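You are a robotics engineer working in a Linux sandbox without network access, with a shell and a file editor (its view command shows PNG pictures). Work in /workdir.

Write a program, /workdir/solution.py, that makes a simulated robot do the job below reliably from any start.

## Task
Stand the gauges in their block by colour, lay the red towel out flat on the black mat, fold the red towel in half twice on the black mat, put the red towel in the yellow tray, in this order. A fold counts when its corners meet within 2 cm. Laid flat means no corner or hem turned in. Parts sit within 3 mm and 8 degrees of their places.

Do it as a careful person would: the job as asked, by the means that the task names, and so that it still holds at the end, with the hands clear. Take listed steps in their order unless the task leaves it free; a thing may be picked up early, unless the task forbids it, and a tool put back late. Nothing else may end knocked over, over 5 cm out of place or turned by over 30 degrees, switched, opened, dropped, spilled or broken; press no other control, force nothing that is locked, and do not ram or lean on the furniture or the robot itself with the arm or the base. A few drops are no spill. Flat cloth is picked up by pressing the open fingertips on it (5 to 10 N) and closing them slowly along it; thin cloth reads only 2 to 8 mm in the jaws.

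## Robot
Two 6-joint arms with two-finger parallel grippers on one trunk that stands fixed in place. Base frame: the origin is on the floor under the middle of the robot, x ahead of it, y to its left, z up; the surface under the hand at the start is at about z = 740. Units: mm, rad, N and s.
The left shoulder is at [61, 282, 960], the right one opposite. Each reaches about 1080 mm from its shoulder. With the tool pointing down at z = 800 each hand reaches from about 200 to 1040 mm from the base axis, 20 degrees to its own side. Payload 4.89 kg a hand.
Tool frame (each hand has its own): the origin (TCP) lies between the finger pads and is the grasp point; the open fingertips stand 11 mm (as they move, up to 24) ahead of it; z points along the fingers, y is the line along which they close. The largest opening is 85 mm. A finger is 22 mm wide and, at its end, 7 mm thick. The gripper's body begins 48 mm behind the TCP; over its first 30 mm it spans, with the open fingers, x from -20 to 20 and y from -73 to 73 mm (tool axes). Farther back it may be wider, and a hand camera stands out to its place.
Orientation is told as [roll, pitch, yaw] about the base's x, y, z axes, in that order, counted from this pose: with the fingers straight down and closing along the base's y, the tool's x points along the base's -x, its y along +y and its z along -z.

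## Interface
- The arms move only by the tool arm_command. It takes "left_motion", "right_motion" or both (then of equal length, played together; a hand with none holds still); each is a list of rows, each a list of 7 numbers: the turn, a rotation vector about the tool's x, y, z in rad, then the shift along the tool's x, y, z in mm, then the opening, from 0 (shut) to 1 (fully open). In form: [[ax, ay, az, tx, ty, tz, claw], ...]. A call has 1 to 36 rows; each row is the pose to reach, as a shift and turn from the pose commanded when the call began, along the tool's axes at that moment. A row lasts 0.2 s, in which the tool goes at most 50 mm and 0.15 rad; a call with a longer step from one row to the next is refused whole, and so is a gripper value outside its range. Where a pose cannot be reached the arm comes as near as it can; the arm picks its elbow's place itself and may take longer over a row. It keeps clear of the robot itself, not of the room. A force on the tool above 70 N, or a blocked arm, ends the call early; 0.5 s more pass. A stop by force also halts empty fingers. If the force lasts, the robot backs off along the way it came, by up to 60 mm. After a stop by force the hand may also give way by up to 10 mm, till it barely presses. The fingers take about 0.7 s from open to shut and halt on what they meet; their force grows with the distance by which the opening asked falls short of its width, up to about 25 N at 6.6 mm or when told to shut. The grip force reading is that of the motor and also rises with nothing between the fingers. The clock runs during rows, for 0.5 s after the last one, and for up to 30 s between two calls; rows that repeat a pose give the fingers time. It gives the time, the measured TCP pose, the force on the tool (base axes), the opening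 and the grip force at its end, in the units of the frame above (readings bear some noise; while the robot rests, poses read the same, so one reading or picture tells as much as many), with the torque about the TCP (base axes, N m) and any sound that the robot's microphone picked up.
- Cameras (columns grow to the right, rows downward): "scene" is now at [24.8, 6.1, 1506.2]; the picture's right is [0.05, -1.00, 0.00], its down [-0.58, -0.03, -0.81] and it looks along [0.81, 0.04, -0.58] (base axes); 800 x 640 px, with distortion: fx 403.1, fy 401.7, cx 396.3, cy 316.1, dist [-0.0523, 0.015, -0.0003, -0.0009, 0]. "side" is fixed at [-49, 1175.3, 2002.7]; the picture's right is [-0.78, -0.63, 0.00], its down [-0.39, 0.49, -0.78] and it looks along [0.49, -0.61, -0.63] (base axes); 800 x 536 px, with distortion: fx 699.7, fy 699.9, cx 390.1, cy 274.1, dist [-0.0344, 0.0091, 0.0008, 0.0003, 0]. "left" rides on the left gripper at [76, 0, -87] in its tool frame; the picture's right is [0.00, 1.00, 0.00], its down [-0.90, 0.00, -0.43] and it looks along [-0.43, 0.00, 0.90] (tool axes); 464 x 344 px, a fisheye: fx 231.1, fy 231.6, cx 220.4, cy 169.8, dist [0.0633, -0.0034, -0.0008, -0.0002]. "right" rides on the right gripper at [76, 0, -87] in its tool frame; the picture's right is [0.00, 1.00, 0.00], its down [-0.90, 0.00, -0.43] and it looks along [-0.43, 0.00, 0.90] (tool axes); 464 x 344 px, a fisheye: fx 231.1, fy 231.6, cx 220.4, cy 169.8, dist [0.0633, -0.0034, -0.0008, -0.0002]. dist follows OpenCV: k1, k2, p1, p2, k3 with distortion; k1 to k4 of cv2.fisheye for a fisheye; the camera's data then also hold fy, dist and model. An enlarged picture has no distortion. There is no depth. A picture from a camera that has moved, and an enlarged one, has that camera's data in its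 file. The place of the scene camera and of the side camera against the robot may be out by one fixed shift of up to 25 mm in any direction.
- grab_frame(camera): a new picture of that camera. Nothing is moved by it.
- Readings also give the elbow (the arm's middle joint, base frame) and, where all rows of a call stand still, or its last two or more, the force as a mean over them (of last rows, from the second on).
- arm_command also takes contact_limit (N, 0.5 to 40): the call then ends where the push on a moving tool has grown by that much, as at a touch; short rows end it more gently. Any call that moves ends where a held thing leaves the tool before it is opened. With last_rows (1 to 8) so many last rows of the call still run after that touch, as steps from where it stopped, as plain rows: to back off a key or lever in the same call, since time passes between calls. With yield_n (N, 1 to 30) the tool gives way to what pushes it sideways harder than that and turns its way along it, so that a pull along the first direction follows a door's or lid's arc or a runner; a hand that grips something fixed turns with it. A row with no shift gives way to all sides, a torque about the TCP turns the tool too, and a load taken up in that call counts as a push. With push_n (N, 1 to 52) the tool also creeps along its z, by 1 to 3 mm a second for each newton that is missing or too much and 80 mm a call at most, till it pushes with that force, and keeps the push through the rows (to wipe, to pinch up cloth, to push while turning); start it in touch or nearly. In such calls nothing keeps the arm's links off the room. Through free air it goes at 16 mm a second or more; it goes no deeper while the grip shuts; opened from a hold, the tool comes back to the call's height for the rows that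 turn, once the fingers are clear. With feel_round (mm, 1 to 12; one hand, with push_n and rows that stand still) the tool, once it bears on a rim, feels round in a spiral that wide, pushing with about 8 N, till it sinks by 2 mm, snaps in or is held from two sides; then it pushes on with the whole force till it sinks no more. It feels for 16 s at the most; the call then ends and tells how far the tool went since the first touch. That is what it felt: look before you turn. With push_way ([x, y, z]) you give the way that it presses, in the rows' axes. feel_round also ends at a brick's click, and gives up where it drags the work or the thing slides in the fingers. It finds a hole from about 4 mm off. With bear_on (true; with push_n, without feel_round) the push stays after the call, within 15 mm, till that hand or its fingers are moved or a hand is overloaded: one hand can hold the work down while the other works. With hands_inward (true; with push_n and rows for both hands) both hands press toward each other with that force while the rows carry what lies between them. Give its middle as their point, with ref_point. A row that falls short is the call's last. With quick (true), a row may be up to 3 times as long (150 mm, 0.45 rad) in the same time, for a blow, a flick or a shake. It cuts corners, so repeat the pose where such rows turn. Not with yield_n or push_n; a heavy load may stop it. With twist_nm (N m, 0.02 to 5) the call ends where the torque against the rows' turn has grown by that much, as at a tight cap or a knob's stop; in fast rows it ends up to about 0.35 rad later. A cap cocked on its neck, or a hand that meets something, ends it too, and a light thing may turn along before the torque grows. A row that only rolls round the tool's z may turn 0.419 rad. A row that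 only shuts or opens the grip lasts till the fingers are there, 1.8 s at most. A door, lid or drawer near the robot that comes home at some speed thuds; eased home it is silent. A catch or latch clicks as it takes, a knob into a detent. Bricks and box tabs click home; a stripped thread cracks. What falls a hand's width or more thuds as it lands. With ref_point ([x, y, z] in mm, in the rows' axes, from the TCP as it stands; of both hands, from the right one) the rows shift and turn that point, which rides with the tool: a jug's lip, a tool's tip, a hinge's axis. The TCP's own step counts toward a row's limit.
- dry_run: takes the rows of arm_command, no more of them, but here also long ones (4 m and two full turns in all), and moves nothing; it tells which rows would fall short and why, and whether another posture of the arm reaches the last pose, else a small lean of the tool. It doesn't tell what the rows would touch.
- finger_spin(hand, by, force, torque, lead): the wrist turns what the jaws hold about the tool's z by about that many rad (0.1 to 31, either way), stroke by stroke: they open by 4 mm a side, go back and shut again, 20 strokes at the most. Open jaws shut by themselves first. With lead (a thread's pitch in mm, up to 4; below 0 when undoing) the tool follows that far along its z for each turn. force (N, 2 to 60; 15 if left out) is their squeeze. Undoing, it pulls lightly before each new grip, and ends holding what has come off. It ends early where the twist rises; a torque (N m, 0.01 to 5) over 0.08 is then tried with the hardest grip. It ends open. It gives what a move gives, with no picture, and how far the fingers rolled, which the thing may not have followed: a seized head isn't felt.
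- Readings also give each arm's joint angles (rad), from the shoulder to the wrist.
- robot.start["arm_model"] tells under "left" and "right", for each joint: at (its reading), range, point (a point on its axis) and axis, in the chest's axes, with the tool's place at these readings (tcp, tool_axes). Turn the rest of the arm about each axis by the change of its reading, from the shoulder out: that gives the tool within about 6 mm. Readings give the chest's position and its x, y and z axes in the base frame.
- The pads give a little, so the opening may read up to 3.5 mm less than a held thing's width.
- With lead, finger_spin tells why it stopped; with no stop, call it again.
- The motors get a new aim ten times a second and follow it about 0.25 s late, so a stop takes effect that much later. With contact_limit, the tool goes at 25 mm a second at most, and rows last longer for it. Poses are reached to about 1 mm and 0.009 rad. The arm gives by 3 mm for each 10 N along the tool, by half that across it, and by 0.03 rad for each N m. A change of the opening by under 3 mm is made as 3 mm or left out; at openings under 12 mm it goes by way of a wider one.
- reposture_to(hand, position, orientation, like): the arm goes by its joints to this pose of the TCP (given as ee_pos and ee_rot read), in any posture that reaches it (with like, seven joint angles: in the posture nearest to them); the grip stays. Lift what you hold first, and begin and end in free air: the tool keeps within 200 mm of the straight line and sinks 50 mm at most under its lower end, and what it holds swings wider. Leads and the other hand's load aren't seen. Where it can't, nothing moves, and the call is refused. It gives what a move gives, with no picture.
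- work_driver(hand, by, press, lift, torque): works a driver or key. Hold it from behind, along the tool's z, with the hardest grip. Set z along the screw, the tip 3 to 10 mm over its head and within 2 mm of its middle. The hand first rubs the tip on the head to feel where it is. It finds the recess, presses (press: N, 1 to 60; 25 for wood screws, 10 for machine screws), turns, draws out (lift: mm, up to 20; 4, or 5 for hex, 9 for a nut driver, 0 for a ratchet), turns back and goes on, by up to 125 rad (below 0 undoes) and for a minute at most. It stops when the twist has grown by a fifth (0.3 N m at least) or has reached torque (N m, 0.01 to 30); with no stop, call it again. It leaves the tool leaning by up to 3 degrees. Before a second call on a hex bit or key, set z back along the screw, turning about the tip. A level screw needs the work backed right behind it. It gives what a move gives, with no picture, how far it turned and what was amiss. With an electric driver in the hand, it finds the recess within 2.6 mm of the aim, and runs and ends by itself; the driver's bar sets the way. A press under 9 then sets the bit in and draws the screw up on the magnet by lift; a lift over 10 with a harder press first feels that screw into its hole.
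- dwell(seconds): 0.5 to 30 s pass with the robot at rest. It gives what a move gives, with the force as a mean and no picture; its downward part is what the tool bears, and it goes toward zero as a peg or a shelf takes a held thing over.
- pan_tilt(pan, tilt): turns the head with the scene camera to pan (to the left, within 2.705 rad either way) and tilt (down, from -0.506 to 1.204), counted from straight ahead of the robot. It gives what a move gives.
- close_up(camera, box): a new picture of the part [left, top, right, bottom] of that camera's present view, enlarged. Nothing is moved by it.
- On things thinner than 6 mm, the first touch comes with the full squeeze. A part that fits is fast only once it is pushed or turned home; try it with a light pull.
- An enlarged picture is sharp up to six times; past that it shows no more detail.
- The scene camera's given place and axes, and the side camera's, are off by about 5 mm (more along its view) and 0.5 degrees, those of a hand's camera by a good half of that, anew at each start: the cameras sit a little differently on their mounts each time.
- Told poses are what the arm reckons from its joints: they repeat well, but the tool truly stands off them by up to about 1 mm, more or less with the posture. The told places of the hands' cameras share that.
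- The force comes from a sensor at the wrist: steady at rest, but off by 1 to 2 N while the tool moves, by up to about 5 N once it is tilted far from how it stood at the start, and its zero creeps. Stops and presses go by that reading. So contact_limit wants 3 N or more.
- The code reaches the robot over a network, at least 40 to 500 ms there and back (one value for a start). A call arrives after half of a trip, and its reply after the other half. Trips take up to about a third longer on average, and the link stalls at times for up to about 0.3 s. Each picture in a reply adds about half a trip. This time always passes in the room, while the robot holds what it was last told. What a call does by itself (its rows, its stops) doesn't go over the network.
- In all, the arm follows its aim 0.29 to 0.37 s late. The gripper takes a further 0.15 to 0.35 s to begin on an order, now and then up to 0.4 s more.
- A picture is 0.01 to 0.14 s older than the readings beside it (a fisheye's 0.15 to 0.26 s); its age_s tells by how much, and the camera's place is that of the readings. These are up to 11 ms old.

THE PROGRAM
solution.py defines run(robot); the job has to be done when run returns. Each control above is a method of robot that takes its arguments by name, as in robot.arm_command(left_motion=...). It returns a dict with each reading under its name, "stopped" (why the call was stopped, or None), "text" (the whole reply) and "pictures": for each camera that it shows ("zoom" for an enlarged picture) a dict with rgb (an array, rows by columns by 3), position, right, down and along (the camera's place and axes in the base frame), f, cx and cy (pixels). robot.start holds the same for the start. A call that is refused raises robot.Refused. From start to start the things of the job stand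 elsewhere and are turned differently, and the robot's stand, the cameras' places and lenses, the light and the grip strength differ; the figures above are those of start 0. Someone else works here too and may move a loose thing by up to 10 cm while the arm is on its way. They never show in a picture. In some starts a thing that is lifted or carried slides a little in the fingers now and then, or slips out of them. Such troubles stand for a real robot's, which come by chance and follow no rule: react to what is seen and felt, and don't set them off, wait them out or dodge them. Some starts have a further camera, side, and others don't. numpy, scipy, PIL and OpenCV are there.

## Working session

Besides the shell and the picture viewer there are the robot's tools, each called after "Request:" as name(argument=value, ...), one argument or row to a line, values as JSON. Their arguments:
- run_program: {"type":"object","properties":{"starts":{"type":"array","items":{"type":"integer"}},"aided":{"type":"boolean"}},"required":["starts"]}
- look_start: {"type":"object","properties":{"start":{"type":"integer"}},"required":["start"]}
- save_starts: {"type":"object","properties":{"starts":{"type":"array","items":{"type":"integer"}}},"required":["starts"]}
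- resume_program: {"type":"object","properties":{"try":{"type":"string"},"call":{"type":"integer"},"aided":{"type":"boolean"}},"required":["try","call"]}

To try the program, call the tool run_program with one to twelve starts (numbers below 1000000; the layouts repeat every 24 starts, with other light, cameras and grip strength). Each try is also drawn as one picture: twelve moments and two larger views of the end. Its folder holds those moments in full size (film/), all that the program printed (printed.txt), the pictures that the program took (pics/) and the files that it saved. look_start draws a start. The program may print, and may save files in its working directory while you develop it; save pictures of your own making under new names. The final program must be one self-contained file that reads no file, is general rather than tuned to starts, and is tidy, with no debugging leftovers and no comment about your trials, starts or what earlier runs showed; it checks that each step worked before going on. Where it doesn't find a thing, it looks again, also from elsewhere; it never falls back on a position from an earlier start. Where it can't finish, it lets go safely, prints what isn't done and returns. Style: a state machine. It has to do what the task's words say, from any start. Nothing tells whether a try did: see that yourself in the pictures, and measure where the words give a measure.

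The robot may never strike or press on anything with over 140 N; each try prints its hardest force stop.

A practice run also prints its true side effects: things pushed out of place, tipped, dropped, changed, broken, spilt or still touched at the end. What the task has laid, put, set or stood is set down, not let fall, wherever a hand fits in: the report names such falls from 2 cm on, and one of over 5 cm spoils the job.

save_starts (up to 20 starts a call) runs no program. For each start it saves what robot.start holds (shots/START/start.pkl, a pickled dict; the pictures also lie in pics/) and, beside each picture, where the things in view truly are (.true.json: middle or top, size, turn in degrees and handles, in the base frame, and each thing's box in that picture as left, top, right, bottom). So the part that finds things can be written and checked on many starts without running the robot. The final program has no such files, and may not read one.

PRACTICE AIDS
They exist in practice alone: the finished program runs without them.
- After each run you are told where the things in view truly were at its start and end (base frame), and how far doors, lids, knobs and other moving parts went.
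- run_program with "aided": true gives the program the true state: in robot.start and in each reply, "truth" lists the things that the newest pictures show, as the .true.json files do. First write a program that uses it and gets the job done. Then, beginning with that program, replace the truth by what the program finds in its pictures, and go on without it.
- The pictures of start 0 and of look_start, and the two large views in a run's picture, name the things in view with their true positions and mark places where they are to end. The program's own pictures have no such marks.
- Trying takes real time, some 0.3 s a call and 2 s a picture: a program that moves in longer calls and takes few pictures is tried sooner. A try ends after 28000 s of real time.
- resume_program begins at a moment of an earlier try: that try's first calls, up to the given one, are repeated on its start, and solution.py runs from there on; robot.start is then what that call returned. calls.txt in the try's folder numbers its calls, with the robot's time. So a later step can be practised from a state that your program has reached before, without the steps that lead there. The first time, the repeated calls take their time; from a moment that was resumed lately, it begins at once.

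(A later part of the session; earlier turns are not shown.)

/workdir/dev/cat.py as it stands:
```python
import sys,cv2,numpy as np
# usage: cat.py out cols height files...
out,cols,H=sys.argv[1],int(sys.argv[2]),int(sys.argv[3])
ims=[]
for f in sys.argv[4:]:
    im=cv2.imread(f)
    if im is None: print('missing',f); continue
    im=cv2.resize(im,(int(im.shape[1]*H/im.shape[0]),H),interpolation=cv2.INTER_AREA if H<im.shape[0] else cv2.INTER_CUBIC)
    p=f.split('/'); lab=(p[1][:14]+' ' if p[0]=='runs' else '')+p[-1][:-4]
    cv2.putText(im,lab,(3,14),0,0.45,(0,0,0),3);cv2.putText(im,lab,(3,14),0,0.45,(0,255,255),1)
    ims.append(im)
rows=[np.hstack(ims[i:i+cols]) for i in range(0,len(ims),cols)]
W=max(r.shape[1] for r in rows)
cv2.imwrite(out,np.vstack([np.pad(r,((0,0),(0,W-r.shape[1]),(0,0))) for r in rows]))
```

View /workdir/dev/v.png

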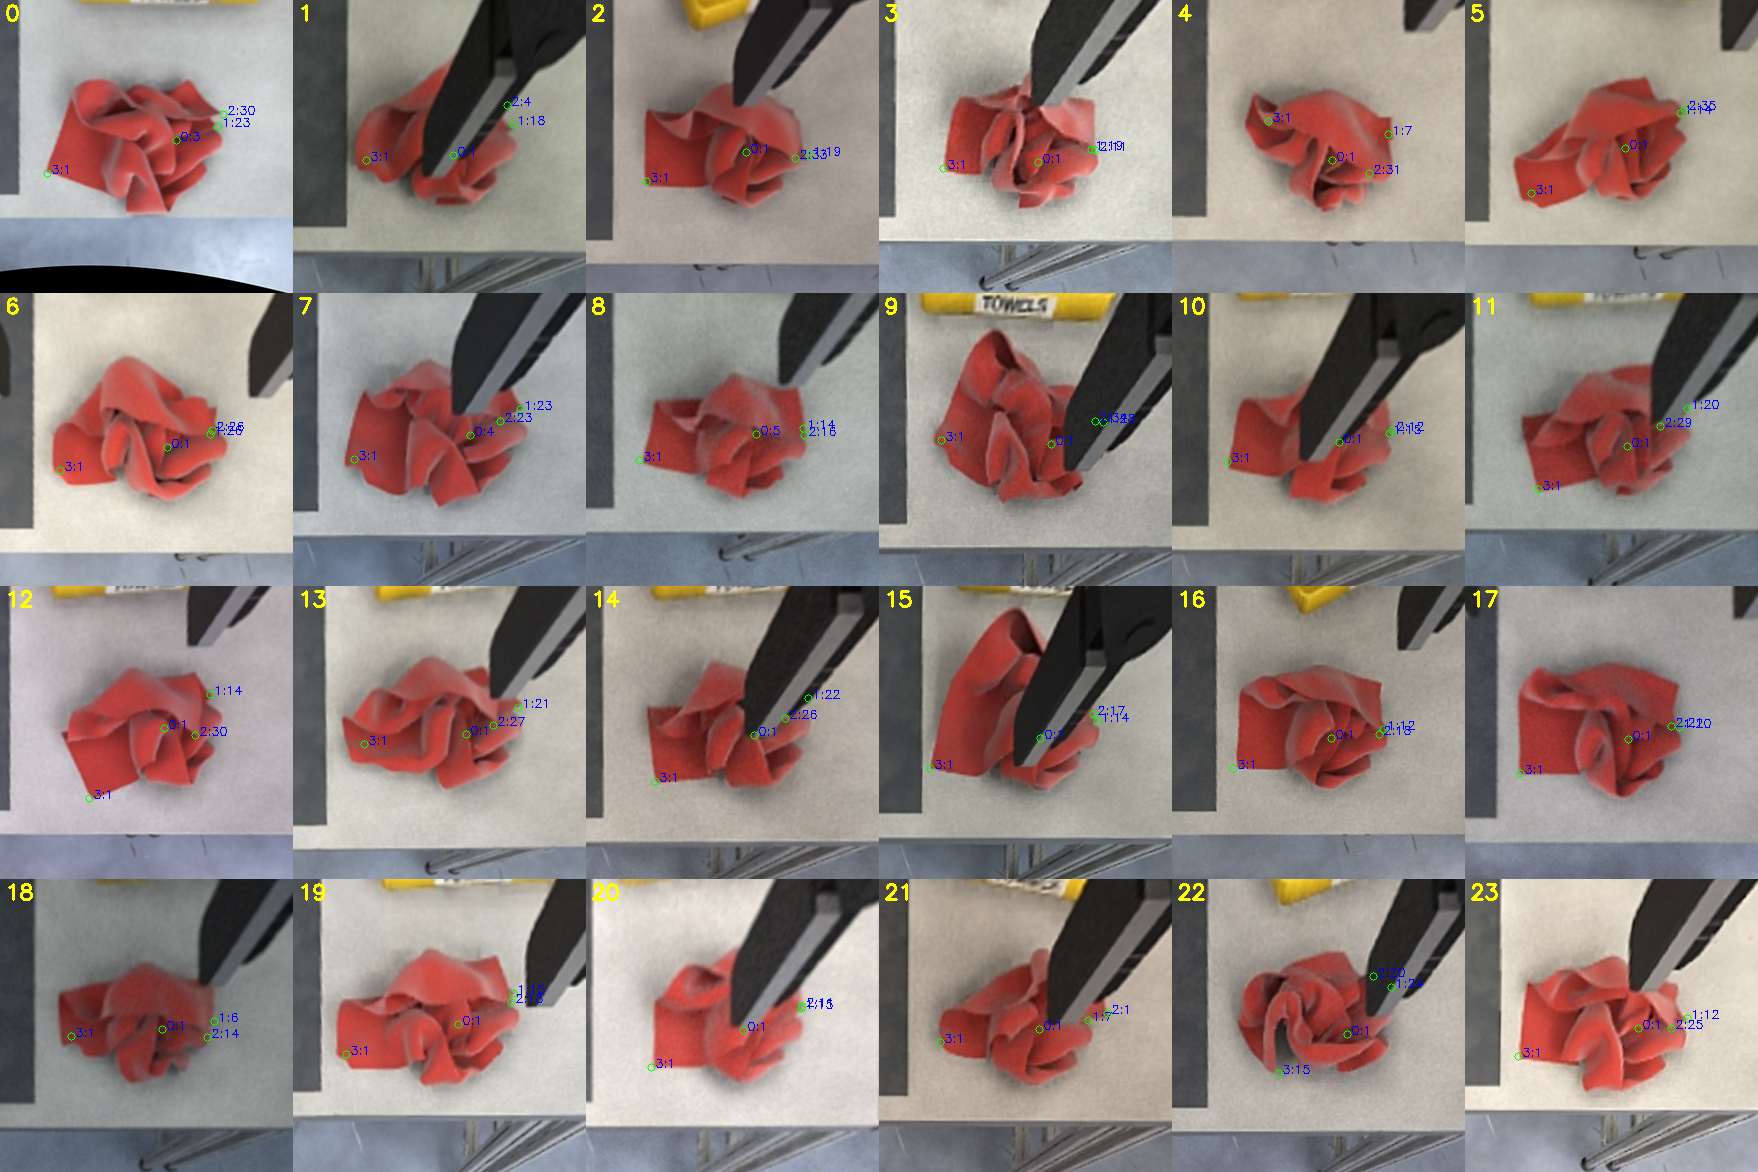

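```bash
cd /workdir; mkdir -p src; cat > src/10_base.py <<'E'
import numpy as np
import cv2
from scipy import ndimage, optimize
from scipy.spatial.transform import Rotation

TABLE = 740.0
HANDS = ("left", "right")
SIDE = {"left": 1.0, "right": -1.0}
UP = np.array([0.0, 0.0, 1.0])
TOOL_DOWN = np.diag([-1.0, 1.0, -1.0])
FULL_OPEN = 85.0


class Failed(Exception):
    """A step that could not be brought to its end."""


# ---------------------------------------------------------------- geometry

def vec(*parts):
    return np.hstack(parts).astype(float)


def unit(v):
    v = np.asarray(v, float)
    return v / (np.linalg.norm(v, axis=-1, keepdims=True) + 1e-12)


def norm(v):
    return np.linalg.norm(v, axis=-1)


def wrap(angle, period=2 * np.pi):
    return (angle + period / 2) % period - period / 2


def heading(v):
    return float(np.arctan2(v[1], v[0]))


def way(angle):
    return np.array([np.cos(angle), np.sin(angle), 0.0])


def turn(axis, angle):
    return Rotation.from_rotvec(np.asarray(axis, float) * angle).as_matrix()


def turn_between(a, b):
    return Rotation.from_matrix(a.T @ b).as_rotvec()


def tool(yaw=0.0, lean=0.0):
    """Tool axes: turned by yaw, the fingers leaning by lean towards the heading yaw."""
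    return turn(UP, yaw) @ turn([0, 1, 0], -lean) @ TOOL_DOWN


def tip_ahead(width):
    """How far the fingertips stand ahead of the TCP at this opening."""
    sine = -0.096 + width / 114.3
    return 11.0 + 57.15 * (np.sqrt(1 - sine ** 2) - 0.766)


# ---------------------------------------------------------------- cameras

class Picture:
    """A picture with its camera model."""

    def __init__(self, data):
        self.rgb = np.ascontiguousarray(data["rgb"])
        self.place = np.array(data["position"], float)
        axes = np.array([data["right"], data["down"], data["along"]], float).T
        u, _, vt = np.linalg.svd(axes)
        self.axes = u @ vt
        self.focal = np.array([data["f"], data.get("fy", data["f"])], float)
        self.centre = np.array([data["cx"], data["cy"]], float)
        self.model = data.get("model") if data.get("dist") is not None else None
        self.dist = np.array(data["dist"], float) if self.model else None
        self.size = np.array(self.rgb.shape[1::-1])

    def pixel(self, points):
        x, y, z = np.moveaxis((np.asarray(points, float) - self.place) @ self.axes, -1, 0)
        if self.model == "fisheye":
            r = np.hypot(x, y) + 1e-9
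            t = np.arctan2(r, z)
            scale = t * np.polyval(vec(self.dist[::-1], 1), t * t) / r
            u, v = x * scale, y * scale
        else:
            z = np.maximum(z, 1e-3)
            u, v = x / z, y / z
            if self.model:
                k1, k2, p1, p2, k3 = self.dist
                r2 = u * u + v * v
                s = 1 + r2 * (k1 + r2 * (k2 + r2 * k3))
                u, v = (u * s + 2 * p1 * u * v + p2 * (r2 + 2 * u * u),
                        v * s + p1 * (r2 + 2 * v * v) + 2 * p2 * u * v)
        return np.stack([u, v], -1) * self.focal + self.centre

    def ray(self, pixels):
        pixels = np.asarray(pixels, float)
        flat = (pixels.reshape(-1, 2) - self.centre) / self.focal
        if self.model == "fisheye":
            bent = norm(flat) + 1e-9
            t = bent.copy()
            for _ in range(12):
                t = bent / np.polyval(vec(self.dist[::-1], 1), t * t)
            rays = np.c_[flat * (np.sin(t) / bent)[:, None], np.cos(t)]
        else:
            if self.model:
                flat = cv2.undistortPoints(flat[:, None], np.eye(3), self.dist)[:, 0]
            rays = unit(np.c_[flat, np.ones(len(flat))])
        return (rays @ self.axes.T).reshape(pixels.shape[:-1] + (3,))

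    def on_level(self, pixels, z):
        rays = self.ray(pixels)
        return self.place + rays * ((z - self.place[2]) / np.minimum(rays[..., 2:], -1e-3))

    def shows(self, points, margin=0):
        at = self.pixel(points)
        return np.all((at >= margin) & (at <= self.size - 1 - margin), axis=-1)


# ---------------------------------------------------------------- the robot

class Rig:
    """The robot, moved by poses in the base frame."""

    def __init__(self, robot):
        self.robot = robot
        self.now = dict(robot.start)
        self.views = {name: Picture(data) for name, data in robot.start["pictures"].items()}
        self.aim = {h: self.measured(h) for h in HANDS}
        self.opening = {h: min(FULL_OPEN, self.width(h)) for h in HANDS}

    def call(self, control, **arguments):
        reply = getattr(self.robot, control)(**arguments)
        self.now.update({k: v for k, v in reply.items() if k != "pictures"})
        return reply

    def measured(self, hand):
        axes = Rotation.from_euler("xyz", self.now[hand + "_ee_rot"]).as_matrix() @ TOOL_DOWN
        return np.array(self.now[hand + "_ee_pos"], float), axes

    def width(self, hand):
        return float(self.now[hand + "_grip_width"])

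    def force(self, hand):
        return np.array(self.now[hand + "_wrist_force"], float)

    def joints(self, hand):
        return np.array(self.now[hand + "_joint angles"], float)

    def rows(self, paths, step, settle=0):
        """Cut paths of (place, axes, opening) into poses a row apart, in step for both hands."""
        last = {h: (*self.aim[h], self.opening[h]) for h in paths}
        poses = {h: [] for h in paths}
        for i in range(max(len(path) for path in paths.values())):
            goal, count = {}, 1
            for h, path in paths.items():
                given = path[min(i, len(path) - 1)]
                goal[h] = tuple(old if new is None else new for old, new in zip(last[h], given))
                count = max(count, norm(goal[h][0] - last[h][0]) / step,
                            norm(turn_between(last[h][1], goal[h][1])) / 0.14)
            count = int(np.ceil(count - 1e-6))
            for h in paths:
                (p0, a0, w0), (p1, a1, w1) = last[h], goal[h]
                spin = turn_between(a0, a1)
                for share in np.arange(1, count + 1) / count:
                    poses[h].append((p0 + (p1 - p0) * share, a0 @ turn(spin, share),
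                                     w0 + (w1 - w0) * share))
            last = goal
        return {h: p + p[-1:] * settle for h, p in poses.items()}

    def play(self, poses, **options):
        """Send poses as rows; stop at the first call that ends early."""
        total = len(next(iter(poses.values())))
        for first in range(0, total, 36):
            motions = {}
            for h, track in poses.items():
                place, axes = self.aim[h]
                motions[h + "_motion"] = [
                    vec(turn_between(axes, a), axes.T @ (p - place),
                        np.clip(w / FULL_OPEN, 0, 1)).tolist()
                    for p, a, w in track[first:first + 36]]
            reply = self.call("arm_command", **motions, **options)
            for h, track in poses.items():
                place, axes, self.opening[h] = track[first:first + 36][-1]
                got, got_axes = self.measured(h)
                strayed = norm(got - place) > 2.5 or norm(turn_between(axes, got_axes)) > 0.02
                self.aim[h] = (got, got_axes) if strayed or reply["stopped"] else (place, axes)
            if reply["stopped"]:
                break
        return reply

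    def move(self, paths, step=48.0, settle=0, **options):
        return self.play(self.rows(paths, step, settle), **options)

    def go(self, hand, place=None, axes=None, opening=None, **options):
        return self.move({hand: [(place, axes, opening)]}, **options)

    def look(self, camera):
        self.views[camera] = Picture(self.call("grab_frame", camera=camera)["pictures"][camera])
        return self.views[camera]

    def zoom(self, camera, box):
        return Picture(self.call("close_up", camera=camera, box=[int(b) for b in box])["pictures"]["zoom"])
E
cat > src/x1.py <<'E'
import time
def own(r):
    for t in r.get('truth',{}).get('things',[]) if isinstance(r.get('truth'),dict) else r.get('truth',[]):
        if t['name']=='red towel': return t
def box_of(view,pts,pad=10):
    uv=view.pixel(pts); lo=np.maximum(uv.min(0)-pad,0); hi=np.minimum(uv.max(0)+pad,view.size-1)
    return vec(lo,hi)
def run(robot):
    rig=Rig(robot); T0=time.time()
    def log(tag,h='right'):
        n=rig.now; t=own(n)
        print(f"{tag}: t={n['clock']} wall={time.time()-T0:.0f} pos={n[h+'_ee_pos']} F={n[h+'_wrist_force']} w={n[h+'_grip_width']} gf={n[h+'_grasp_force']} stop={n['stopped']}", t and (t['own_corners'],t['lies_open']))
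    t=own(robot.start); c=np.array(t['own_corners'][3]); mid=np.array(t['centre'])
    key=round(c[0]); print('key',key)
    variant={660:0}.get(key, 1 if key>680 else 2)
    d=unit(vec((mid-c)[:2],0)); 
    rig.move({'left':[(vec(500,560,1100),tool(),85)],'right':[(vec(c[:2],900),tool(),40)]}); log('over')
    rig.call('pan_tilt',pan=0,tilt=0.62); sc=rig.look('scene'); log('pic')
    if variant==0:
        yaw=wrap(heading(d),np.pi); g=c+d*28; w=36
    elif variant==1:
        yaw=wrap(heading(d)+np.pi/2,np.pi); g=c+d*15; w=40
    else:
        yaw=wrap(heading(d)+np.pi/2,np.pi); g=c+d*25; w=30
    print('variant',variant,yaw)
    R=tool(yaw)
    rig.go('right',vec(g[:2],TABLE+tip_ahead(w)+10),R,w,settle=1); log('low')
    r=rig.go('right',vec(g[:2],TABLE+tip_ahead(w)-5),step=5,contact_limit=4); log('touch'); print(r['text'][:300])
    p=rig.aim['right'][0]
    r=rig.move({'right':[(p,R,w)]*2+[(p,R,w*(1-i/8)) for i in range(1,9)]+[(p,R,0)]*2},push_n=7); log('pinched'); print(r['text'][:300])
    rig.aim['right']=rig.measured('right')
    rig.go('right',vec(g[:2],830),R,0,step=25); log('lift')
    rig.look('right')
    rig.move({'right':[(vec(g[:2],1200),R,0),(vec(760,-80,1260),tool(),0)]}); log('hang')
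    B=box_of(sc,[[760,-260,1280],[760,100,1280],[760,-260,780],[760,100,780]])
    rig.zoom('scene',B); log('z')
    rig.go('right',axes=tool(1.2)); rig.zoom('scene',B); log('z')
    rig.go('right',axes=tool(-1.2)); rig.zoom('scene',B); log('z')
    rig.move({'right':[(vec(800,200,1200),tool(),0),(vec(800,200,1150),None,0)]}); log('pre')
    rig.move({'right':[(vec(800,-170,790),None,0)]},step=25); log('laid')
    rig.move({'right':[(vec(800,-190,770),None,0),(None,None,40),(None,None,40),(None,None,40),(vec(780,-330,950),None,40)]}); log('let go')
    B=box_of(sc,[[620,-230,740],[620,290,740],[1080,-230,740],[1080,290,740]])
    rig.zoom('scene',B); log('z')
E
cat src/10_base.py src/x1.py > solution.py
```

```text
(no output)
```

Request:
run_program(
  starts=[0,2,12],
  aided=true,
)

```text
start 0: the program ran to its end; ended at 36 s after 18 calls; force stops 0; side effects: none; picture: runs/004_start0/film.png
truly, at the start (base frame, mm): red pin gauge middle [699.0, 373.0, 751.0], turned -89.0 degrees; orange pin gauge middle [831.0, 287.0, 751.0], turned 4.0 degrees; yellow pin gauge middle [700.0, 322.0, 770.0], turned -101.0 degrees; green pin gauge middle [691.0, 480.0, 770.0], turned 111.0 degrees; blue pin gauge middle [637.0, 313.0, 770.0], turned -44.0 degrees; black pin gauge middle [809.0, 382.0, 774.0], turned -92.0 degrees; red towel middle [695.0, -354.0, 760.0], its own corners [[702.0, -393.0, 743.0], [715.0, -438.0, 763.0], [728.0, -441.0, 770.0], [660.0, -225.0, 741.0]], 26% lying open; black mat top [850.0, 30.0, 742.0], turned -90.0 degrees; towel tray top [999.0, -385.0, 744.0], turned -90.0 degrees; grey drip stand middle [782.0, 383.0, 752.0], turned -92.0 degrees; yellow tray middle [999.0, -385.0, 755.0], turned -90.0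 degrees
truly, at the end (base frame, mm): red pin gauge middle [699.0, 373.0, 751.0], turned -89.0 degrees; orange pin gauge middle [831.0, 287.0, 751.0], turned 4.0 degrees; yellow pin gauge middle [700.0, 322.0, 770.0], turned -101.0 degrees; green pin gauge middle [691.0, 480.0, 770.0], turned 111.0 degrees; blue pin gauge middle [637.0, 313.0, 770.0], turned -44.0 degrees; black pin gauge middle [809.0, 382.0, 774.0], turned -92.0 degrees; red towel middle [743.0, -143.0, 758.0], its own corners [[688.0, -128.0, 743.0], [819.0, -140.0, 743.0], [720.0, -152.0, 743.0], [598.0, -117.0, 741.0]], 24% lying open; black mat top [850.0, 30.0, 742.0], turned -90.0 degrees; towel tray top [999.0, -385.0, 744.0], turned -90.0 degrees; yellow tray middle [999.0, -385.0, 755.0], turned -90.0 degrees
0.0]
left_wrist_force: [0.3, -1.0, -0.1]
left_moment: [0.13, 0.03, 0.0]
left_grip_width: 85.2
left_grasp_force: 0.2
left_joint angles: [-0.602, -0.115, 0.0, 1.789, 1.676, 1.571, -0.604]
left_elbow: [24.1, 387.0, 1382.0]
right_ee_
pinched: t=14.9 wall=37 pos=[668.5, -251.6, 765.7] F=[0.7, -1.1, 5.4] w=1.2 gf=24.9 stop=None ([[702.0, -393.0, 743.0], [715.0, -438.0, 764.0], [728.0, -438.0, 775.0], [654.0, -225.0, 741.0]], 0.25)
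clock: 14.9
left_ee_pos: [499.4, 559.6, 1099.5]
left_ee_rot: [0.0, 0.0, 0.0]
left_wrist_force: [0.2, -0.9, -0.2]
left_mean force: [0.42, -0.95, -0.24]
left_moment: [0.13, 0.02, -0.01]
left_grip_width: 85.2
left_grasp_force: 0.1
left_joint angles: [-0.602, -0.115, 0.0, 1.789, 1.676, 1.571, -0.604]
le
lift: t=16.4 wall=43 pos=[666.4, -252.8, 827.1] F=[-0.6, -0.7, -0.5] w=0.9 gf=24.4 stop=None ([[702.0, -393.0, 743.0], [715.0, -438.0, 764.0], [729.0, -437.0, 778.0], [651.0, -229.0, 791.0]], 0.26)
hang: t=20.9 wall=63 pos=[736.2, -122.2, 1244.1] F=[0.5, -0.4, -0.5] w=0.9 gf=25.0 stop=None ([[722.0, -121.0, 956.0], [824.0, -104.0, 810.0], [733.0, -133.0, 913.0], [708.0, -136.0, 1212.0]], 0.16)
z: t=20.9 wall=66 pos=[736.2, -122.2, 1244.1] F=[0.5, -0.4, -0.5] w=0.9 gf=25.0 stop=None ([[701.0, -146.0, 959.0], [813.0, -125.0, 808.0], [706.0, -165.0, 919.0], [708.0, -135.0, 1212.0]], 0.15)
z: t=22.8 wall=75 pos=[735.9, -122.7, 1244.2] F=[0.6, -1.0, -0.4] w=0.0 gf=20.4 stop=None ([[685.0, -125.0, 743.0], [819.0, -140.0, 745.0], [721.0, -152.0, 746.0], [598.0, -109.0, 741.0]], 0.24)
z: t=26.1 wall=83 pos=[735.7, -123.1, 1243.8] F=[-0.4, -0.2, 0.1] w=0.0 gf=20.5 stop=None ([[685.0, -125.0, 743.0], [819.0, -140.0, 745.0], [721.0, -152.0, 746.0], [598.0, -109.0, 741.0]], 0.24)
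pre: t=27.6 wall=85 pos=[735.7, -120.0, 1242.9] F=[0.3, -1.2, 0.2] w=0.0 gf=20.6 stop=None ([[685.0, -125.0, 743.0], [819.0, -140.0, 745.0], [721.0, -152.0, 746.0], [598.0, -109.0, 741.0]], 0.24)
laid: t=32.3 wall=93 pos=[799.1, -167.9, 789.9] F=[0.6, -0.3, 0.1] w=0.0 gf=20.3 stop=None ([[685.0, -125.0, 743.0], [819.0, -140.0, 743.0], [721.0, -152.0, 746.0], [598.0, -109.0, 741.0]], 0.24)
let go: t=35.6 wall=106 pos=[778.8, -328.8, 948.9] F=[0.3, -0.1, -0.1] w=40.0 gf=0.1 stop=None ([[688.0, -128.0, 743.0], [819.0, -140.0, 743.0], [720.0, -152.0, 743.0], [598.0, -117.0, 741.0]], 0.24)
z: t=35.6 wall=108 pos=[778.8, -328.8, 948.9] F=[0.3, -0.1, -0.1] w=40.0 gf=0.1 stop=None ([[688.0, -128.0, 743.0], [819.0, -140.0, 743.0], [720.0, -152.0, 743.0], [598.0, -117.0, 741.0]], 0.24)

start 2: the program ran to its end; ended at 38 s after 18 calls; force stops 0; side effects: none; picture: runs/004_start2/film.png
truly, at the start (base frame, mm): red pin gauge middle [686.0, 348.0, 750.0], turned -44.0 degrees; orange pin gauge middle [807.0, 320.0, 774.0], turned -90.0 degrees; yellow pin gauge middle [757.0, 279.0, 770.0], turned 15.0 degrees; green pin gauge middle [681.0, 460.0, 770.0], turned -6.0 degrees; blue pin gauge middle [682.0, 415.0, 770.0], turned -71.0 degrees; black pin gauge middle [847.0, 391.0, 770.0], turned -146.0 degrees; red towel middle [748.0, -345.0, 761.0], its own corners [[740.0, -364.0, 741.0], [728.0, -433.0, 759.0], [718.0, -407.0, 773.0], [702.0, -234.0, 741.0]], 23% lying open; black mat top [850.0, 30.0, 742.0], turned -90.0 degrees; towel tray top [1053.0, -366.0, 744.0], turned -70.0 degrees; grey drip stand middle [780.0, 370.0, 752.0], turned -90.0 degrees
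truly, at the end (base frame, mm): red pin gauge middle [686.0, 348.0, 750.0], turned -44.0 degrees; orange pin gauge middle [807.0, 320.0, 774.0], turned -90.0 degrees; yellow pin gauge middle [757.0, 279.0, 770.0], turned 15.0 degrees; green pin gauge middle [681.0, 460.0, 770.0], turned -6.0 degrees; blue pin gauge middle [682.0, 415.0, 770.0], turned -71.0 degrees; black pin gauge middle [847.0, 391.0, 770.0], turned -146.0 degrees; red towel middle [778.0, -175.0, 757.0], its own corners [[766.0, -105.0, 756.0], [756.0, -151.0, 746.0], [787.0, -221.0, 741.0], [819.0, -211.0, 772.0]], 23% lying open; black mat top [850.0, 30.0, 742.0], turned -90.0 degrees; towel tray top [1053.0, -366.0, 744.0], turned -70.0 degrees; yellow tray middle [1053.0, -366.0, 755.0], turned -70.0 degrees
0.001]
left_wrist_force: [0.8, -0.3, -0.9]
left_moment: [0.04, 0.11, 0.0]
left_grip_width: 85.3
left_grasp_force: 0.0
left_joint angles: [-0.604, -0.115, 0.0, 1.791, 1.676, 1.571, -0.602]
left_elbow: [24.0, 387.1, 1381.8]
right_e
pinched: t=16.4 wall=41 pos=[709.5, -249.0, 764.9] F=[0.2, -1.7, 6.5] w=4.8 gf=4.6 stop=None ([[740.0, -364.0, 741.0], [727.0, -432.0, 760.0], [720.0, -407.0, 774.0], [706.0, -238.0, 740.0]], 0.23)
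clock: 16.4
left_ee_pos: [499.5, 560.2, 1099.2]
left_ee_rot: [0.0, -0.002, 0.001]
left_wrist_force: [0.9, -0.2, -1.0]
left_mean force: [0.78, -0.29, -0.86]
left_moment: [0.03, 0.13, 0.0]
left_grip_width: 85.3
left_grasp_force: 0.1
left_joint angles: [-0.604, -0.115, 0.0, 1.791, 1.676, 1.571, -0.602]
lift: t=18.3 wall=50 pos=[706.3, -246.9, 827.1] F=[-0.5, 0.6, 0.2] w=2.0 gf=31.0 stop=None ([[740.0, -364.0, 741.0], [723.0, -428.0, 768.0], [724.0, -405.0, 779.0], [711.0, -237.0, 793.0]], 0.23)
hang: t=21.7 wall=65 pos=[743.7, -132.1, 1238.8] F=[-0.4, 0.6, -0.5] w=2.0 gf=32.5 stop=None ([[765.0, -90.0, 944.0], [782.0, -143.0, 791.0], [841.0, -152.0, 946.0], [751.0, -124.0, 1204.0]], 0.13)
z: t=21.7 wall=68 pos=[743.7, -132.1, 1238.8] F=[-0.4, 0.6, -0.5] w=2.0 gf=32.5 stop=None ([[742.0, -134.0, 939.0], [775.0, -192.0, 797.0], [815.0, -194.0, 949.0], [751.0, -124.0, 1206.0]], 0.15)
z: t=24.2 wall=80 pos=[743.1, -132.4, 1238.6] F=[-0.7, 0.9, -0.5] w=2.0 gf=32.2 stop=None ([[719.0, -133.0, 936.0], [780.0, -118.0, 795.0], [810.0, -87.0, 938.0], [739.0, -123.0, 1205.0]], 0.15)
z: t=28.8 wall=99 pos=[743.1, -132.2, 1240.0] F=[-1.0, 0.7, 0.1] w=2.0 gf=31.7 stop=None ([[771.0, -118.0, 934.0], [747.0, -160.0, 792.0], [718.0, -187.0, 940.0], [751.0, -138.0, 1204.0]], 0.14)
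pre: t=30.0 wall=103 pos=[743.1, -123.3, 1237.6] F=[-0.5, 0.5, -0.2] w=2.0 gf=32.3 stop=None ([[764.0, -97.0, 931.0], [743.0, -148.0, 791.0], [732.0, -180.0, 936.0], [751.0, -129.0, 1202.0]], 0.14)
laid: t=34.5 wall=128 pos=[799.8, -169.7, 789.8] F=[-0.4, -0.2, 0.5] w=2.0 gf=31.6 stop=None ([[766.0, -103.0, 757.0], [756.0, -151.0, 747.0], [787.0, -220.0, 741.0], [814.0, -172.0, 761.0]], 0.21)
let go: t=37.6 wall=146 pos=[780.6, -330.8, 949.2] F=[-0.1, 0.8, -0.7] w=40.1 gf=0.0 stop=None ([[766.0, -105.0, 756.0], [756.0, -151.0, 746.0], [787.0, -221.0, 741.0], [819.0, -211.0, 772.0]], 0.23)
z: t=37.6 wall=148 pos=[780.6, -330.8, 949.2] F=[-0.1, 0.8, -0.7] w=40.1 gf=0.0 stop=None ([[766.0, -105.0, 756.0], [756.0, -151.0, 746.0], [787.0, -221.0, 741.0], [819.0, -211.0, 772.0]], 0.23)

start 12: the program ran to its end; ended at 31 s after 18 calls; force stops 0; side effects: none; picture: runs/004_start12/film.png
truly, at the start (base frame, mm): red pin gauge middle [720.0, 352.0, 750.0], turned -171.0 degrees; orange pin gauge middle [835.0, 232.0, 770.0], turned -93.0 degrees; yellow pin gauge middle [740.0, 226.0, 770.0], turned 31.0 degrees; green pin gauge middle [889.0, 414.0, 770.0], turned 106.0 degrees; blue pin gauge middle [641.0, 282.0, 770.0], turned 36.0 degrees; black pin gauge middle [844.0, 316.0, 770.0], turned -160.0 degrees; red towel middle [731.0, -421.0, 760.0], its own corners [[736.0, -445.0, 741.0], [773.0, -498.0, 754.0], [716.0, -472.0, 770.0], [645.0, -348.0, 741.0]], 22% lying open; black mat top [850.0, -20.0, 742.0], turned -90.0 degrees; towel tray top [1034.0, -405.0, 744.0], turned -86.0 degrees
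truly, at the end (base frame, mm): red pin gauge middle [720.0, 352.0, 750.0], turned -171.0 degrees; orange pin gauge middle [835.0, 232.0, 770.0], turned -93.0 degrees; yellow pin gauge middle [740.0, 226.0, 770.0], turned 31.0 degrees; green pin gauge middle [889.0, 414.0, 770.0], turned 106.0 degrees; blue pin gauge middle [641.0, 282.0, 770.0], turned 36.0 degrees; black pin gauge middle [844.0, 316.0, 770.0], turned -160.0 degrees; red towel middle [744.0, -177.0, 759.0], its own corners [[813.0, -80.0, 746.0], [683.0, -154.0, 743.0], [750.0, -198.0, 743.0], [770.0, -269.0, 764.0]], 24% lying open; black mat top [850.0, -20.0, 742.0], turned -90.0 degrees; towel tray top [1034.0, -405.0, 744.0], turned -86.0 degrees; yellow tray middle [1034.0, -405.0, 755.0], turned -86.0 degrees
0.0, 0.0]
left_wrist_force: [-0.3, 0.1, 0.3]
left_moment: [-0.02, -0.03, 0.0]
left_grip_width: 85.3
left_grasp_force: 0.0
left_joint angles: [-0.602, -0.113, 0.0, 1.787, 1.674, 1.571, -0.602]
left_elbow: [23.9, 387.0, 1382.0]
right_ee
pinched: t=9.9 wall=23 pos=[664.7, -364.7, 765.7] F=[-1.3, -1.1, 7.4] w=4.4 gf=15.9 stop=None ([[736.0, -445.0, 741.0], [773.0, -498.0, 754.0], [716.0, -473.0, 770.0], [654.0, -356.0, 741.0]], 0.22)
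clock: 9.9
left_ee_pos: [499.5, 560.2, 1100.0]
left_ee_rot: [0.0, 0.0, 0.0]
left_wrist_force: [-0.7, 0.3, 0.3]
left_mean force: [-0.57, -0.01, 0.2]
left_moment: [-0.05, -0.09, 0.0]
left_grip_width: 85.3
left_grasp_force: 0.0
left_joint angles: [-0.602, -0.113, 0.0, 1.787, 1.674, 1.571, -0.602]
left_
lift: t=11.3 wall=30 pos=[663.5, -363.7, 826.9] F=[-0.3, -0.1, -0.1] w=2.4 gf=10.3 stop=None ([[736.0, -445.0, 741.0], [771.0, -498.0, 756.0], [717.0, -460.0, 763.0], [664.0, -357.0, 790.0]], 0.23)
hang: t=15.1 wall=48 pos=[739.6, -138.8, 1246.4] F=[-0.3, 0.5, 0.7] w=2.4 gf=10.3 stop=None ([[736.0, -129.0, 953.0], [714.0, -215.0, 800.0], [778.0, -172.0, 922.0], [744.0, -133.0, 1210.0]], 0.15)
z: t=15.1 wall=51 pos=[739.6, -138.8, 1246.4] F=[-0.3, 0.5, 0.7] w=2.4 gf=10.3 stop=None ([[736.0, -132.0, 953.0], [714.0, -218.0, 801.0], [777.0, -173.0, 922.0], [744.0, -133.0, 1210.0]], 0.15)
z: t=17.6 wall=63 pos=[740.0, -139.0, 1246.0] F=[-0.8, -0.2, -0.4] w=2.4 gf=10.1 stop=None ([[723.0, -123.0, 955.0], [797.0, -184.0, 798.0], [784.0, -101.0, 923.0], [738.0, -134.0, 1209.0]], 0.15)
z: t=22.0 wall=82 pos=[739.5, -138.9, 1246.4] F=[-0.2, -0.7, 0.1] w=2.4 gf=9.9 stop=None ([[770.0, -137.0, 952.0], [673.0, -149.0, 798.0], [743.0, -180.0, 917.0], [746.0, -142.0, 1209.0]], 0.14)
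pre: t=23.0 wall=85 pos=[739.4, -129.9, 1244.4] F=[0.2, 0.2, 0.4] w=2.4 gf=9.8 stop=None ([[776.0, -104.0, 949.0], [683.0, -152.0, 795.0], [746.0, -162.0, 914.0], [746.0, -133.0, 1207.0]], 0.14)
laid: t=27.5 wall=107 pos=[801.5, -169.1, 790.0] F=[-0.8, 0.6, 0.2] w=2.4 gf=10.1 stop=None ([[813.0, -81.0, 747.0], [683.0, -154.0, 743.0], [748.0, -199.0, 743.0], [804.0, -174.0, 754.0]], 0.23)
let go: t=30.6 wall=124 pos=[780.6, -329.5, 949.0] F=[-0.1, 0.2, 0.0] w=40.5 gf=0.1 stop=None ([[813.0, -80.0, 746.0], [683.0, -154.0, 743.0], [750.0, -198.0, 743.0], [770.0, -269.0, 764.0]], 0.24)
z: t=30.6 wall=126 pos=[780.6, -329.5, 949.0] F=[-0.1, 0.2, 0.0] w=40.5 gf=0.1 stop=None ([[813.0, -80.0, 746.0], [683.0, -154.0, 743.0], [750.0, -198.0, 743.0], [770.0, -269.0, 764.0]], 0.24)
```

```bash
cd /workdir; ls -lt --time-style=full-iso runs | head; for d in runs/00[4-6]*; do echo $d; cut -c1-260 $d/printed.txt | grep -v '^left\|^right\|^clock'; done
```

```text
total 16
drwxr-xr-x 4 agent agent 4096 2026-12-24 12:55:35.627823237 +0000 004_start2
drwxr-xr-x 4 agent agent 4096 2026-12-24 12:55:12.279824286 +0000 004_start12
drwxr-xr-x 4 agent agent 4096 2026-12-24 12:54:50.799825250 +0000 004_start0
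drwxr-xr-x 4 agent agent 4096 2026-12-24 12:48:28.887842401 +0000 003_start0
runs/004_start0
key 660
over: t=2.2 wall=3 pos=[659.7, -224.4, 899.8] F=[-0.1, -0.2, -0.3] w=40.0 gf=0.1 stop=None ([[702.0, -393.0, 743.0], [715.0, -438.0, 763.0], [728.0, -441.0, 770.0], [660.0, -225.0, 741.0]], 0.26)
pic: t=3.5 wall=6 pos=[659.9, -224.7, 900.0] F=[-0.1, -0.3, -0.4] w=40.0 gf=0.1 stop=None ([[702.0, -393.0, 743.0], [715.0, -438.0, 763.0], [728.0, -441.0, 770.0], [660.0, -225.0, 741.0]], 0.26)
variant 0 -1.3058566128485978
low: t=7.0 wall=10 pos=[667.4, -252.0, 772.6] F=[-0.1, -0.5, 0.5] w=37.2 gf=0.1 stop=None ([[702.0, -393.0, 743.0], [715.0, -438.0, 763.0], [728.0, -441.0, 770.0], [660.0, -225.0, 741.0]], 0.26)
touch: t=8.6 wall=13 pos=[667.3, -251.8, 764.7] F=[0.7, 0.1, 1.5] w=37.2 gf=0.1 stop=stopped in row 3 (right hand): the force on the tool changed by as much as was asked; the commanded pose now lies on the row's line, as far along as the tool got ([[702.0, -39
pinched: t=14.9 wall=37 pos=[668.5, -251.6, 765.7] F=[0.7, -1.1, 5.4] w=1.2 gf=24.9 stop=None ([[702.0, -393.0, 743.0], [715.0, -438.0, 764.0], [728.0, -438.0, 775.0], [654.0, -225.0, 741.0]], 0.25)
le
lift: t=16.4 wall=43 pos=[666.4, -252.8, 827.1] F=[-0.6, -0.7, -0.5] w=0.9 gf=24.4 stop=None ([[702.0, -393.0, 743.0], [715.0, -438.0, 764.0], [729.0, -437.0, 778.0], [651.0, -229.0, 791.0]], 0.26)
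hang: t=20.9 wall=63 pos=[736.2, -122.2, 1244.1] F=[0.5, -0.4, -0.5] w=0.9 gf=25.0 stop=None ([[722.0, -121.0, 956.0], [824.0, -104.0, 810.0], [733.0, -133.0, 913.0], [708.0, -136.0, 1212.0]], 0.16)
z: t=20.9 wall=66 pos=[736.2, -122.2, 1244.1] F=[0.5, -0.4, -0.5] w=0.9 gf=25.0 stop=None ([[701.0, -146.0, 959.0], [813.0, -125.0, 808.0], [706.0, -165.0, 919.0], [708.0, -135.0, 1212.0]], 0.15)
z: t=22.8 wall=75 pos=[735.9, -122.7, 1244.2] F=[0.6, -1.0, -0.4] w=0.0 gf=20.4 stop=None ([[685.0, -125.0, 743.0], [819.0, -140.0, 745.0], [721.0, -152.0, 746.0], [598.0, -109.0, 741.0]], 0.24)
z: t=26.1 wall=83 pos=[735.7, -123.1, 1243.8] F=[-0.4, -0.2, 0.1] w=0.0 gf=20.5 stop=None ([[685.0, -125.0, 743.0], [819.0, -140.0, 745.0], [721.0, -152.0, 746.0], [598.0, -109.0, 741.0]], 0.24)
pre: t=27.6 wall=85 pos=[735.7, -120.0, 1242.9] F=[0.3, -1.2, 0.2] w=0.0 gf=20.6 stop=None ([[685.0, -125.0, 743.0], [819.0, -140.0, 745.0], [721.0, -152.0, 746.0], [598.0, -109.0, 741.0]], 0.24)
laid: t=32.3 wall=93 pos=[799.1, -167.9, 789.9] F=[0.6, -0.3, 0.1] w=0.0 gf=20.3 stop=None ([[685.0, -125.0, 743.0], [819.0, -140.0, 743.0], [721.0, -152.0, 746.0], [598.0, -109.0, 741.0]], 0.24)
let go: t=35.6 wall=106 pos=[778.8, -328.8, 948.9] F=[0.3, -0.1, -0.1] w=40.0 gf=0.1 stop=None ([[688.0, -128.0, 743.0], [819.0, -140.0, 743.0], [720.0, -152.0, 743.0], [598.0, -117.0, 741.0]], 0.24)
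z: t=35.6 wall=108 pos=[778.8, -328.8, 948.9] F=[0.3, -0.1, -0.1] w=40.0 gf=0.1 stop=None ([[688.0, -128.0, 743.0], [819.0, -140.0, 743.0], [720.0, -152.0, 743.0], [598.0, -117.0, 741.0]], 0.24)
runs/004_start12
key 645
over: t=1.3 wall=1 pos=[644.9, -348.0, 900.3] F=[0.0, 0.5, 0.3] w=40.5 gf=0.0 stop=None ([[736.0, -445.0, 741.0], [773.0, -498.0, 754.0], [716.0, -472.0, 770.0], [645.0, -348.0, 741.0]], 0.22)
pic: t=2.6 wall=4 pos=[645.0, -347.6, 900.2] F=[-0.9, 0.4, 0.3] w=40.5 gf=0.0 stop=None ([[736.0, -445.0, 741.0], [773.0, -498.0, 754.0], [716.0, -472.0, 770.0], [645.0, -348.0, 741.0]], 0.22)
variant 2 0.8669777099339173
low: t=5.0 wall=7 pos=[664.4, -363.9, 773.6] F=[-0.4, 0.8, 0.2] w=31.3 gf=0.1 stop=None ([[736.0, -445.0, 741.0], [773.0, -498.0, 754.0], [716.0, -472.0, 770.0], [645.0, -348.0, 741.0]], 0.22)
touch: t=6.4 wall=10 pos=[664.6, -363.8, 765.0] F=[-0.8, 0.1, 2.0] w=29.6 gf=0.5 stop=stopped in row 3 (right hand): the force on the tool changed by as much as was asked; the commanded pose now lies on the row's line, as far along as the tool got ([[736.0, -4
pinched: t=9.9 wall=23 pos=[664.7, -364.7, 765.7] F=[-1.3, -1.1, 7.4] w=4.4 gf=15.9 stop=None ([[736.0, -445.0, 741.0], [773.0, -498.0, 754.0], [716.0, -473.0, 770.0], [654.0, -356.0, 741.0]], 0.22)
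lift: t=11.3 wall=30 pos=[663.5, -363.7, 826.9] F=[-0.3, -0.1, -0.1] w=2.4 gf=10.3 stop=None ([[736.0, -445.0, 741.0], [771.0, -498.0, 756.0], [717.0, -460.0, 763.0], [664.0, -357.0, 790.0]], 0.23)
hang: t=15.1 wall=48 pos=[739.6, -138.8, 1246.4] F=[-0.3, 0.5, 0.7] w=2.4 gf=10.3 stop=None ([[736.0, -129.0, 953.0], [714.0, -215.0, 800.0], [778.0, -172.0, 922.0], [744.0, -133.0, 1210.0]], 0.15)
z: t=15.1 wall=51 pos=[739.6, -138.8, 1246.4] F=[-0.3, 0.5, 0.7] w=2.4 gf=10.3 stop=None ([[736.0, -132.0, 953.0], [714.0, -218.0, 801.0], [777.0, -173.0, 922.0], [744.0, -133.0, 1210.0]], 0.15)
z: t=17.6 wall=63 pos=[740.0, -139.0, 1246.0] F=[-0.8, -0.2, -0.4] w=2.4 gf=10.1 stop=None ([[723.0, -123.0, 955.0], [797.0, -184.0, 798.0], [784.0, -101.0, 923.0], [738.0, -134.0, 1209.0]], 0.15)
z: t=22.0 wall=82 pos=[739.5, -138.9, 1246.4] F=[-0.2, -0.7, 0.1] w=2.4 gf=9.9 stop=None ([[770.0, -137.0, 952.0], [673.0, -149.0, 798.0], [743.0, -180.0, 917.0], [746.0, -142.0, 1209.0]], 0.14)
pre: t=23.0 wall=85 pos=[739.4, -129.9, 1244.4] F=[0.2, 0.2, 0.4] w=2.4 gf=9.8 stop=None ([[776.0, -104.0, 949.0], [683.0, -152.0, 795.0], [746.0, -162.0, 914.0], [746.0, -133.0, 1207.0]], 0.14)
laid: t=27.5 wall=107 pos=[801.5, -169.1, 790.0] F=[-0.8, 0.6, 0.2] w=2.4 gf=10.1 stop=None ([[813.0, -81.0, 747.0], [683.0, -154.0, 743.0], [748.0, -199.0, 743.0], [804.0, -174.0, 754.0]], 0.23)
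let go: t=30.6 wall=124 pos=[780.6, -329.5, 949.0] F=[-0.1, 0.2, 0.0] w=40.5 gf=0.1 stop=None ([[813.0, -80.0, 746.0], [683.0, -154.0, 743.0], [750.0, -198.0, 743.0], [770.0, -269.0, 764.0]], 0.24)
z: t=30.6 wall=126 pos=[780.6, -329.5, 949.0] F=[-0.1, 0.2, 0.0] w=40.5 gf=0.1 stop=None ([[813.0, -80.0, 746.0], [683.0, -154.0, 743.0], [750.0, -198.0, 743.0], [770.0, -269.0, 764.0]], 0.24)
runs/004_start2
key 702
over: t=2.5 wall=2 pos=[701.7, -234.1, 900.2] F=[-1.0, 0.8, 0.3] w=40.1 gf=0.1 stop=None ([[740.0, -364.0, 741.0], [728.0, -433.0, 759.0], [718.0, -407.0, 773.0], [702.0, -234.0, 741.0]], 0.23)
pic: t=3.7 wall=5 pos=[701.6, -234.3, 900.3] F=[-1.0, 0.5, 0.5] w=40.1 gf=0.1 stop=None ([[740.0, -364.0, 741.0], [728.0, -433.0, 759.0], [718.0, -407.0, 773.0], [702.0, -234.0, 741.0]], 0.23)
variant 1 0.3928705074646477
low: t=5.4 wall=7 pos=[708.3, -248.2, 772.0] F=[-0.5, 0.6, 0.3] w=40.1 gf=0.0 stop=None ([[740.0, -364.0, 741.0], [728.0, -433.0, 759.0], [718.0, -407.0, 773.0], [702.0, -234.0, 741.0]], 0.23)
touch: t=6.9 wall=10 pos=[708.4, -248.0, 763.4] F=[-0.4, 0.8, 2.5] w=40.1 gf=0.2 stop=stopped in row 3 (right hand): the force on the tool changed by as much as was asked; the commanded pose now lies on the row's line, as far along as the tool got ([[740.0, -3
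pinched: t=16.4 wall=41 pos=[709.5, -249.0, 764.9] F=[0.2, -1.7, 6.5] w=4.8 gf=4.6 stop=None ([[740.0, -364.0, 741.0], [727.0, -432.0, 760.0], [720.0, -407.0, 774.0], [706.0, -238.0, 740.0]], 0.23)
lift: t=18.3 wall=50 pos=[706.3, -246.9, 827.1] F=[-0.5, 0.6, 0.2] w=2.0 gf=31.0 stop=None ([[740.0, -364.0, 741.0], [723.0, -428.0, 768.0], [724.0, -405.0, 779.0], [711.0, -237.0, 793.0]], 0.23)
hang: t=21.7 wall=65 pos=[743.7, -132.1, 1238.8] F=[-0.4, 0.6, -0.5] w=2.0 gf=32.5 stop=None ([[765.0, -90.0, 944.0], [782.0, -143.0, 791.0], [841.0, -152.0, 946.0], [751.0, -124.0, 1204.0]], 0.13)
z: t=21.7 wall=68 pos=[743.7, -132.1, 1238.8] F=[-0.4, 0.6, -0.5] w=2.0 gf=32.5 stop=None ([[742.0, -134.0, 939.0], [775.0, -192.0, 797.0], [815.0, -194.0, 949.0], [751.0, -124.0, 1206.0]], 0.15)
z: t=24.2 wall=80 pos=[743.1, -132.4, 1238.6] F=[-0.7, 0.9, -0.5] w=2.0 gf=32.2 stop=None ([[719.0, -133.0, 936.0], [780.0, -118.0, 795.0], [810.0, -87.0, 938.0], [739.0, -123.0, 1205.0]], 0.15)
z: t=28.8 wall=99 pos=[743.1, -132.2, 1240.0] F=[-1.0, 0.7, 0.1] w=2.0 gf=31.7 stop=None ([[771.0, -118.0, 934.0], [747.0, -160.0, 792.0], [718.0, -187.0, 940.0], [751.0, -138.0, 1204.0]], 0.14)
pre: t=30.0 wall=103 pos=[743.1, -123.3, 1237.6] F=[-0.5, 0.5, -0.2] w=2.0 gf=32.3 stop=None ([[764.0, -97.0, 931.0], [743.0, -148.0, 791.0], [732.0, -180.0, 936.0], [751.0, -129.0, 1202.0]], 0.14)
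laid: t=34.5 wall=128 pos=[799.8, -169.7, 789.8] F=[-0.4, -0.2, 0.5] w=2.0 gf=31.6 stop=None ([[766.0, -103.0, 757.0], [756.0, -151.0, 747.0], [787.0, -220.0, 741.0], [814.0, -172.0, 761.0]], 0.21)
let go: t=37.6 wall=146 pos=[780.6, -330.8, 949.2] F=[-0.1, 0.8, -0.7] w=40.1 gf=0.0 stop=None ([[766.0, -105.0, 756.0], [756.0, -151.0, 746.0], [787.0, -221.0, 741.0], [819.0, -211.0, 772.0]], 0.23)
z: t=37.6 wall=148 pos=[780.6, -330.8, 949.2] F=[-0.1, 0.8, -0.7] w=40.1 gf=0.0 stop=None ([[766.0, -105.0, 756.0], [756.0, -151.0, 746.0], [787.0, -221.0, 741.0], [819.0, -211.0, 772.0]], 0.23)
```

```bash
cd /workdir; ls runs/004_start2/pics | grep png | tr '\n' ' '; f() { ls runs/$1/pics/*.png | grep -v 000_ | grep -v scene; }; python3 dev/cat.py dev/v.png 5 330 $(f 004_start0) $(f 004_start2) $(f 004_start12)
```

```text
000_left.png 000_right.png 000_scene.png 000_side.png 003_scene.png 009_right.png 012_zoom.png 014_zoom.png 017_zoom.png 022_zoom.png 
```

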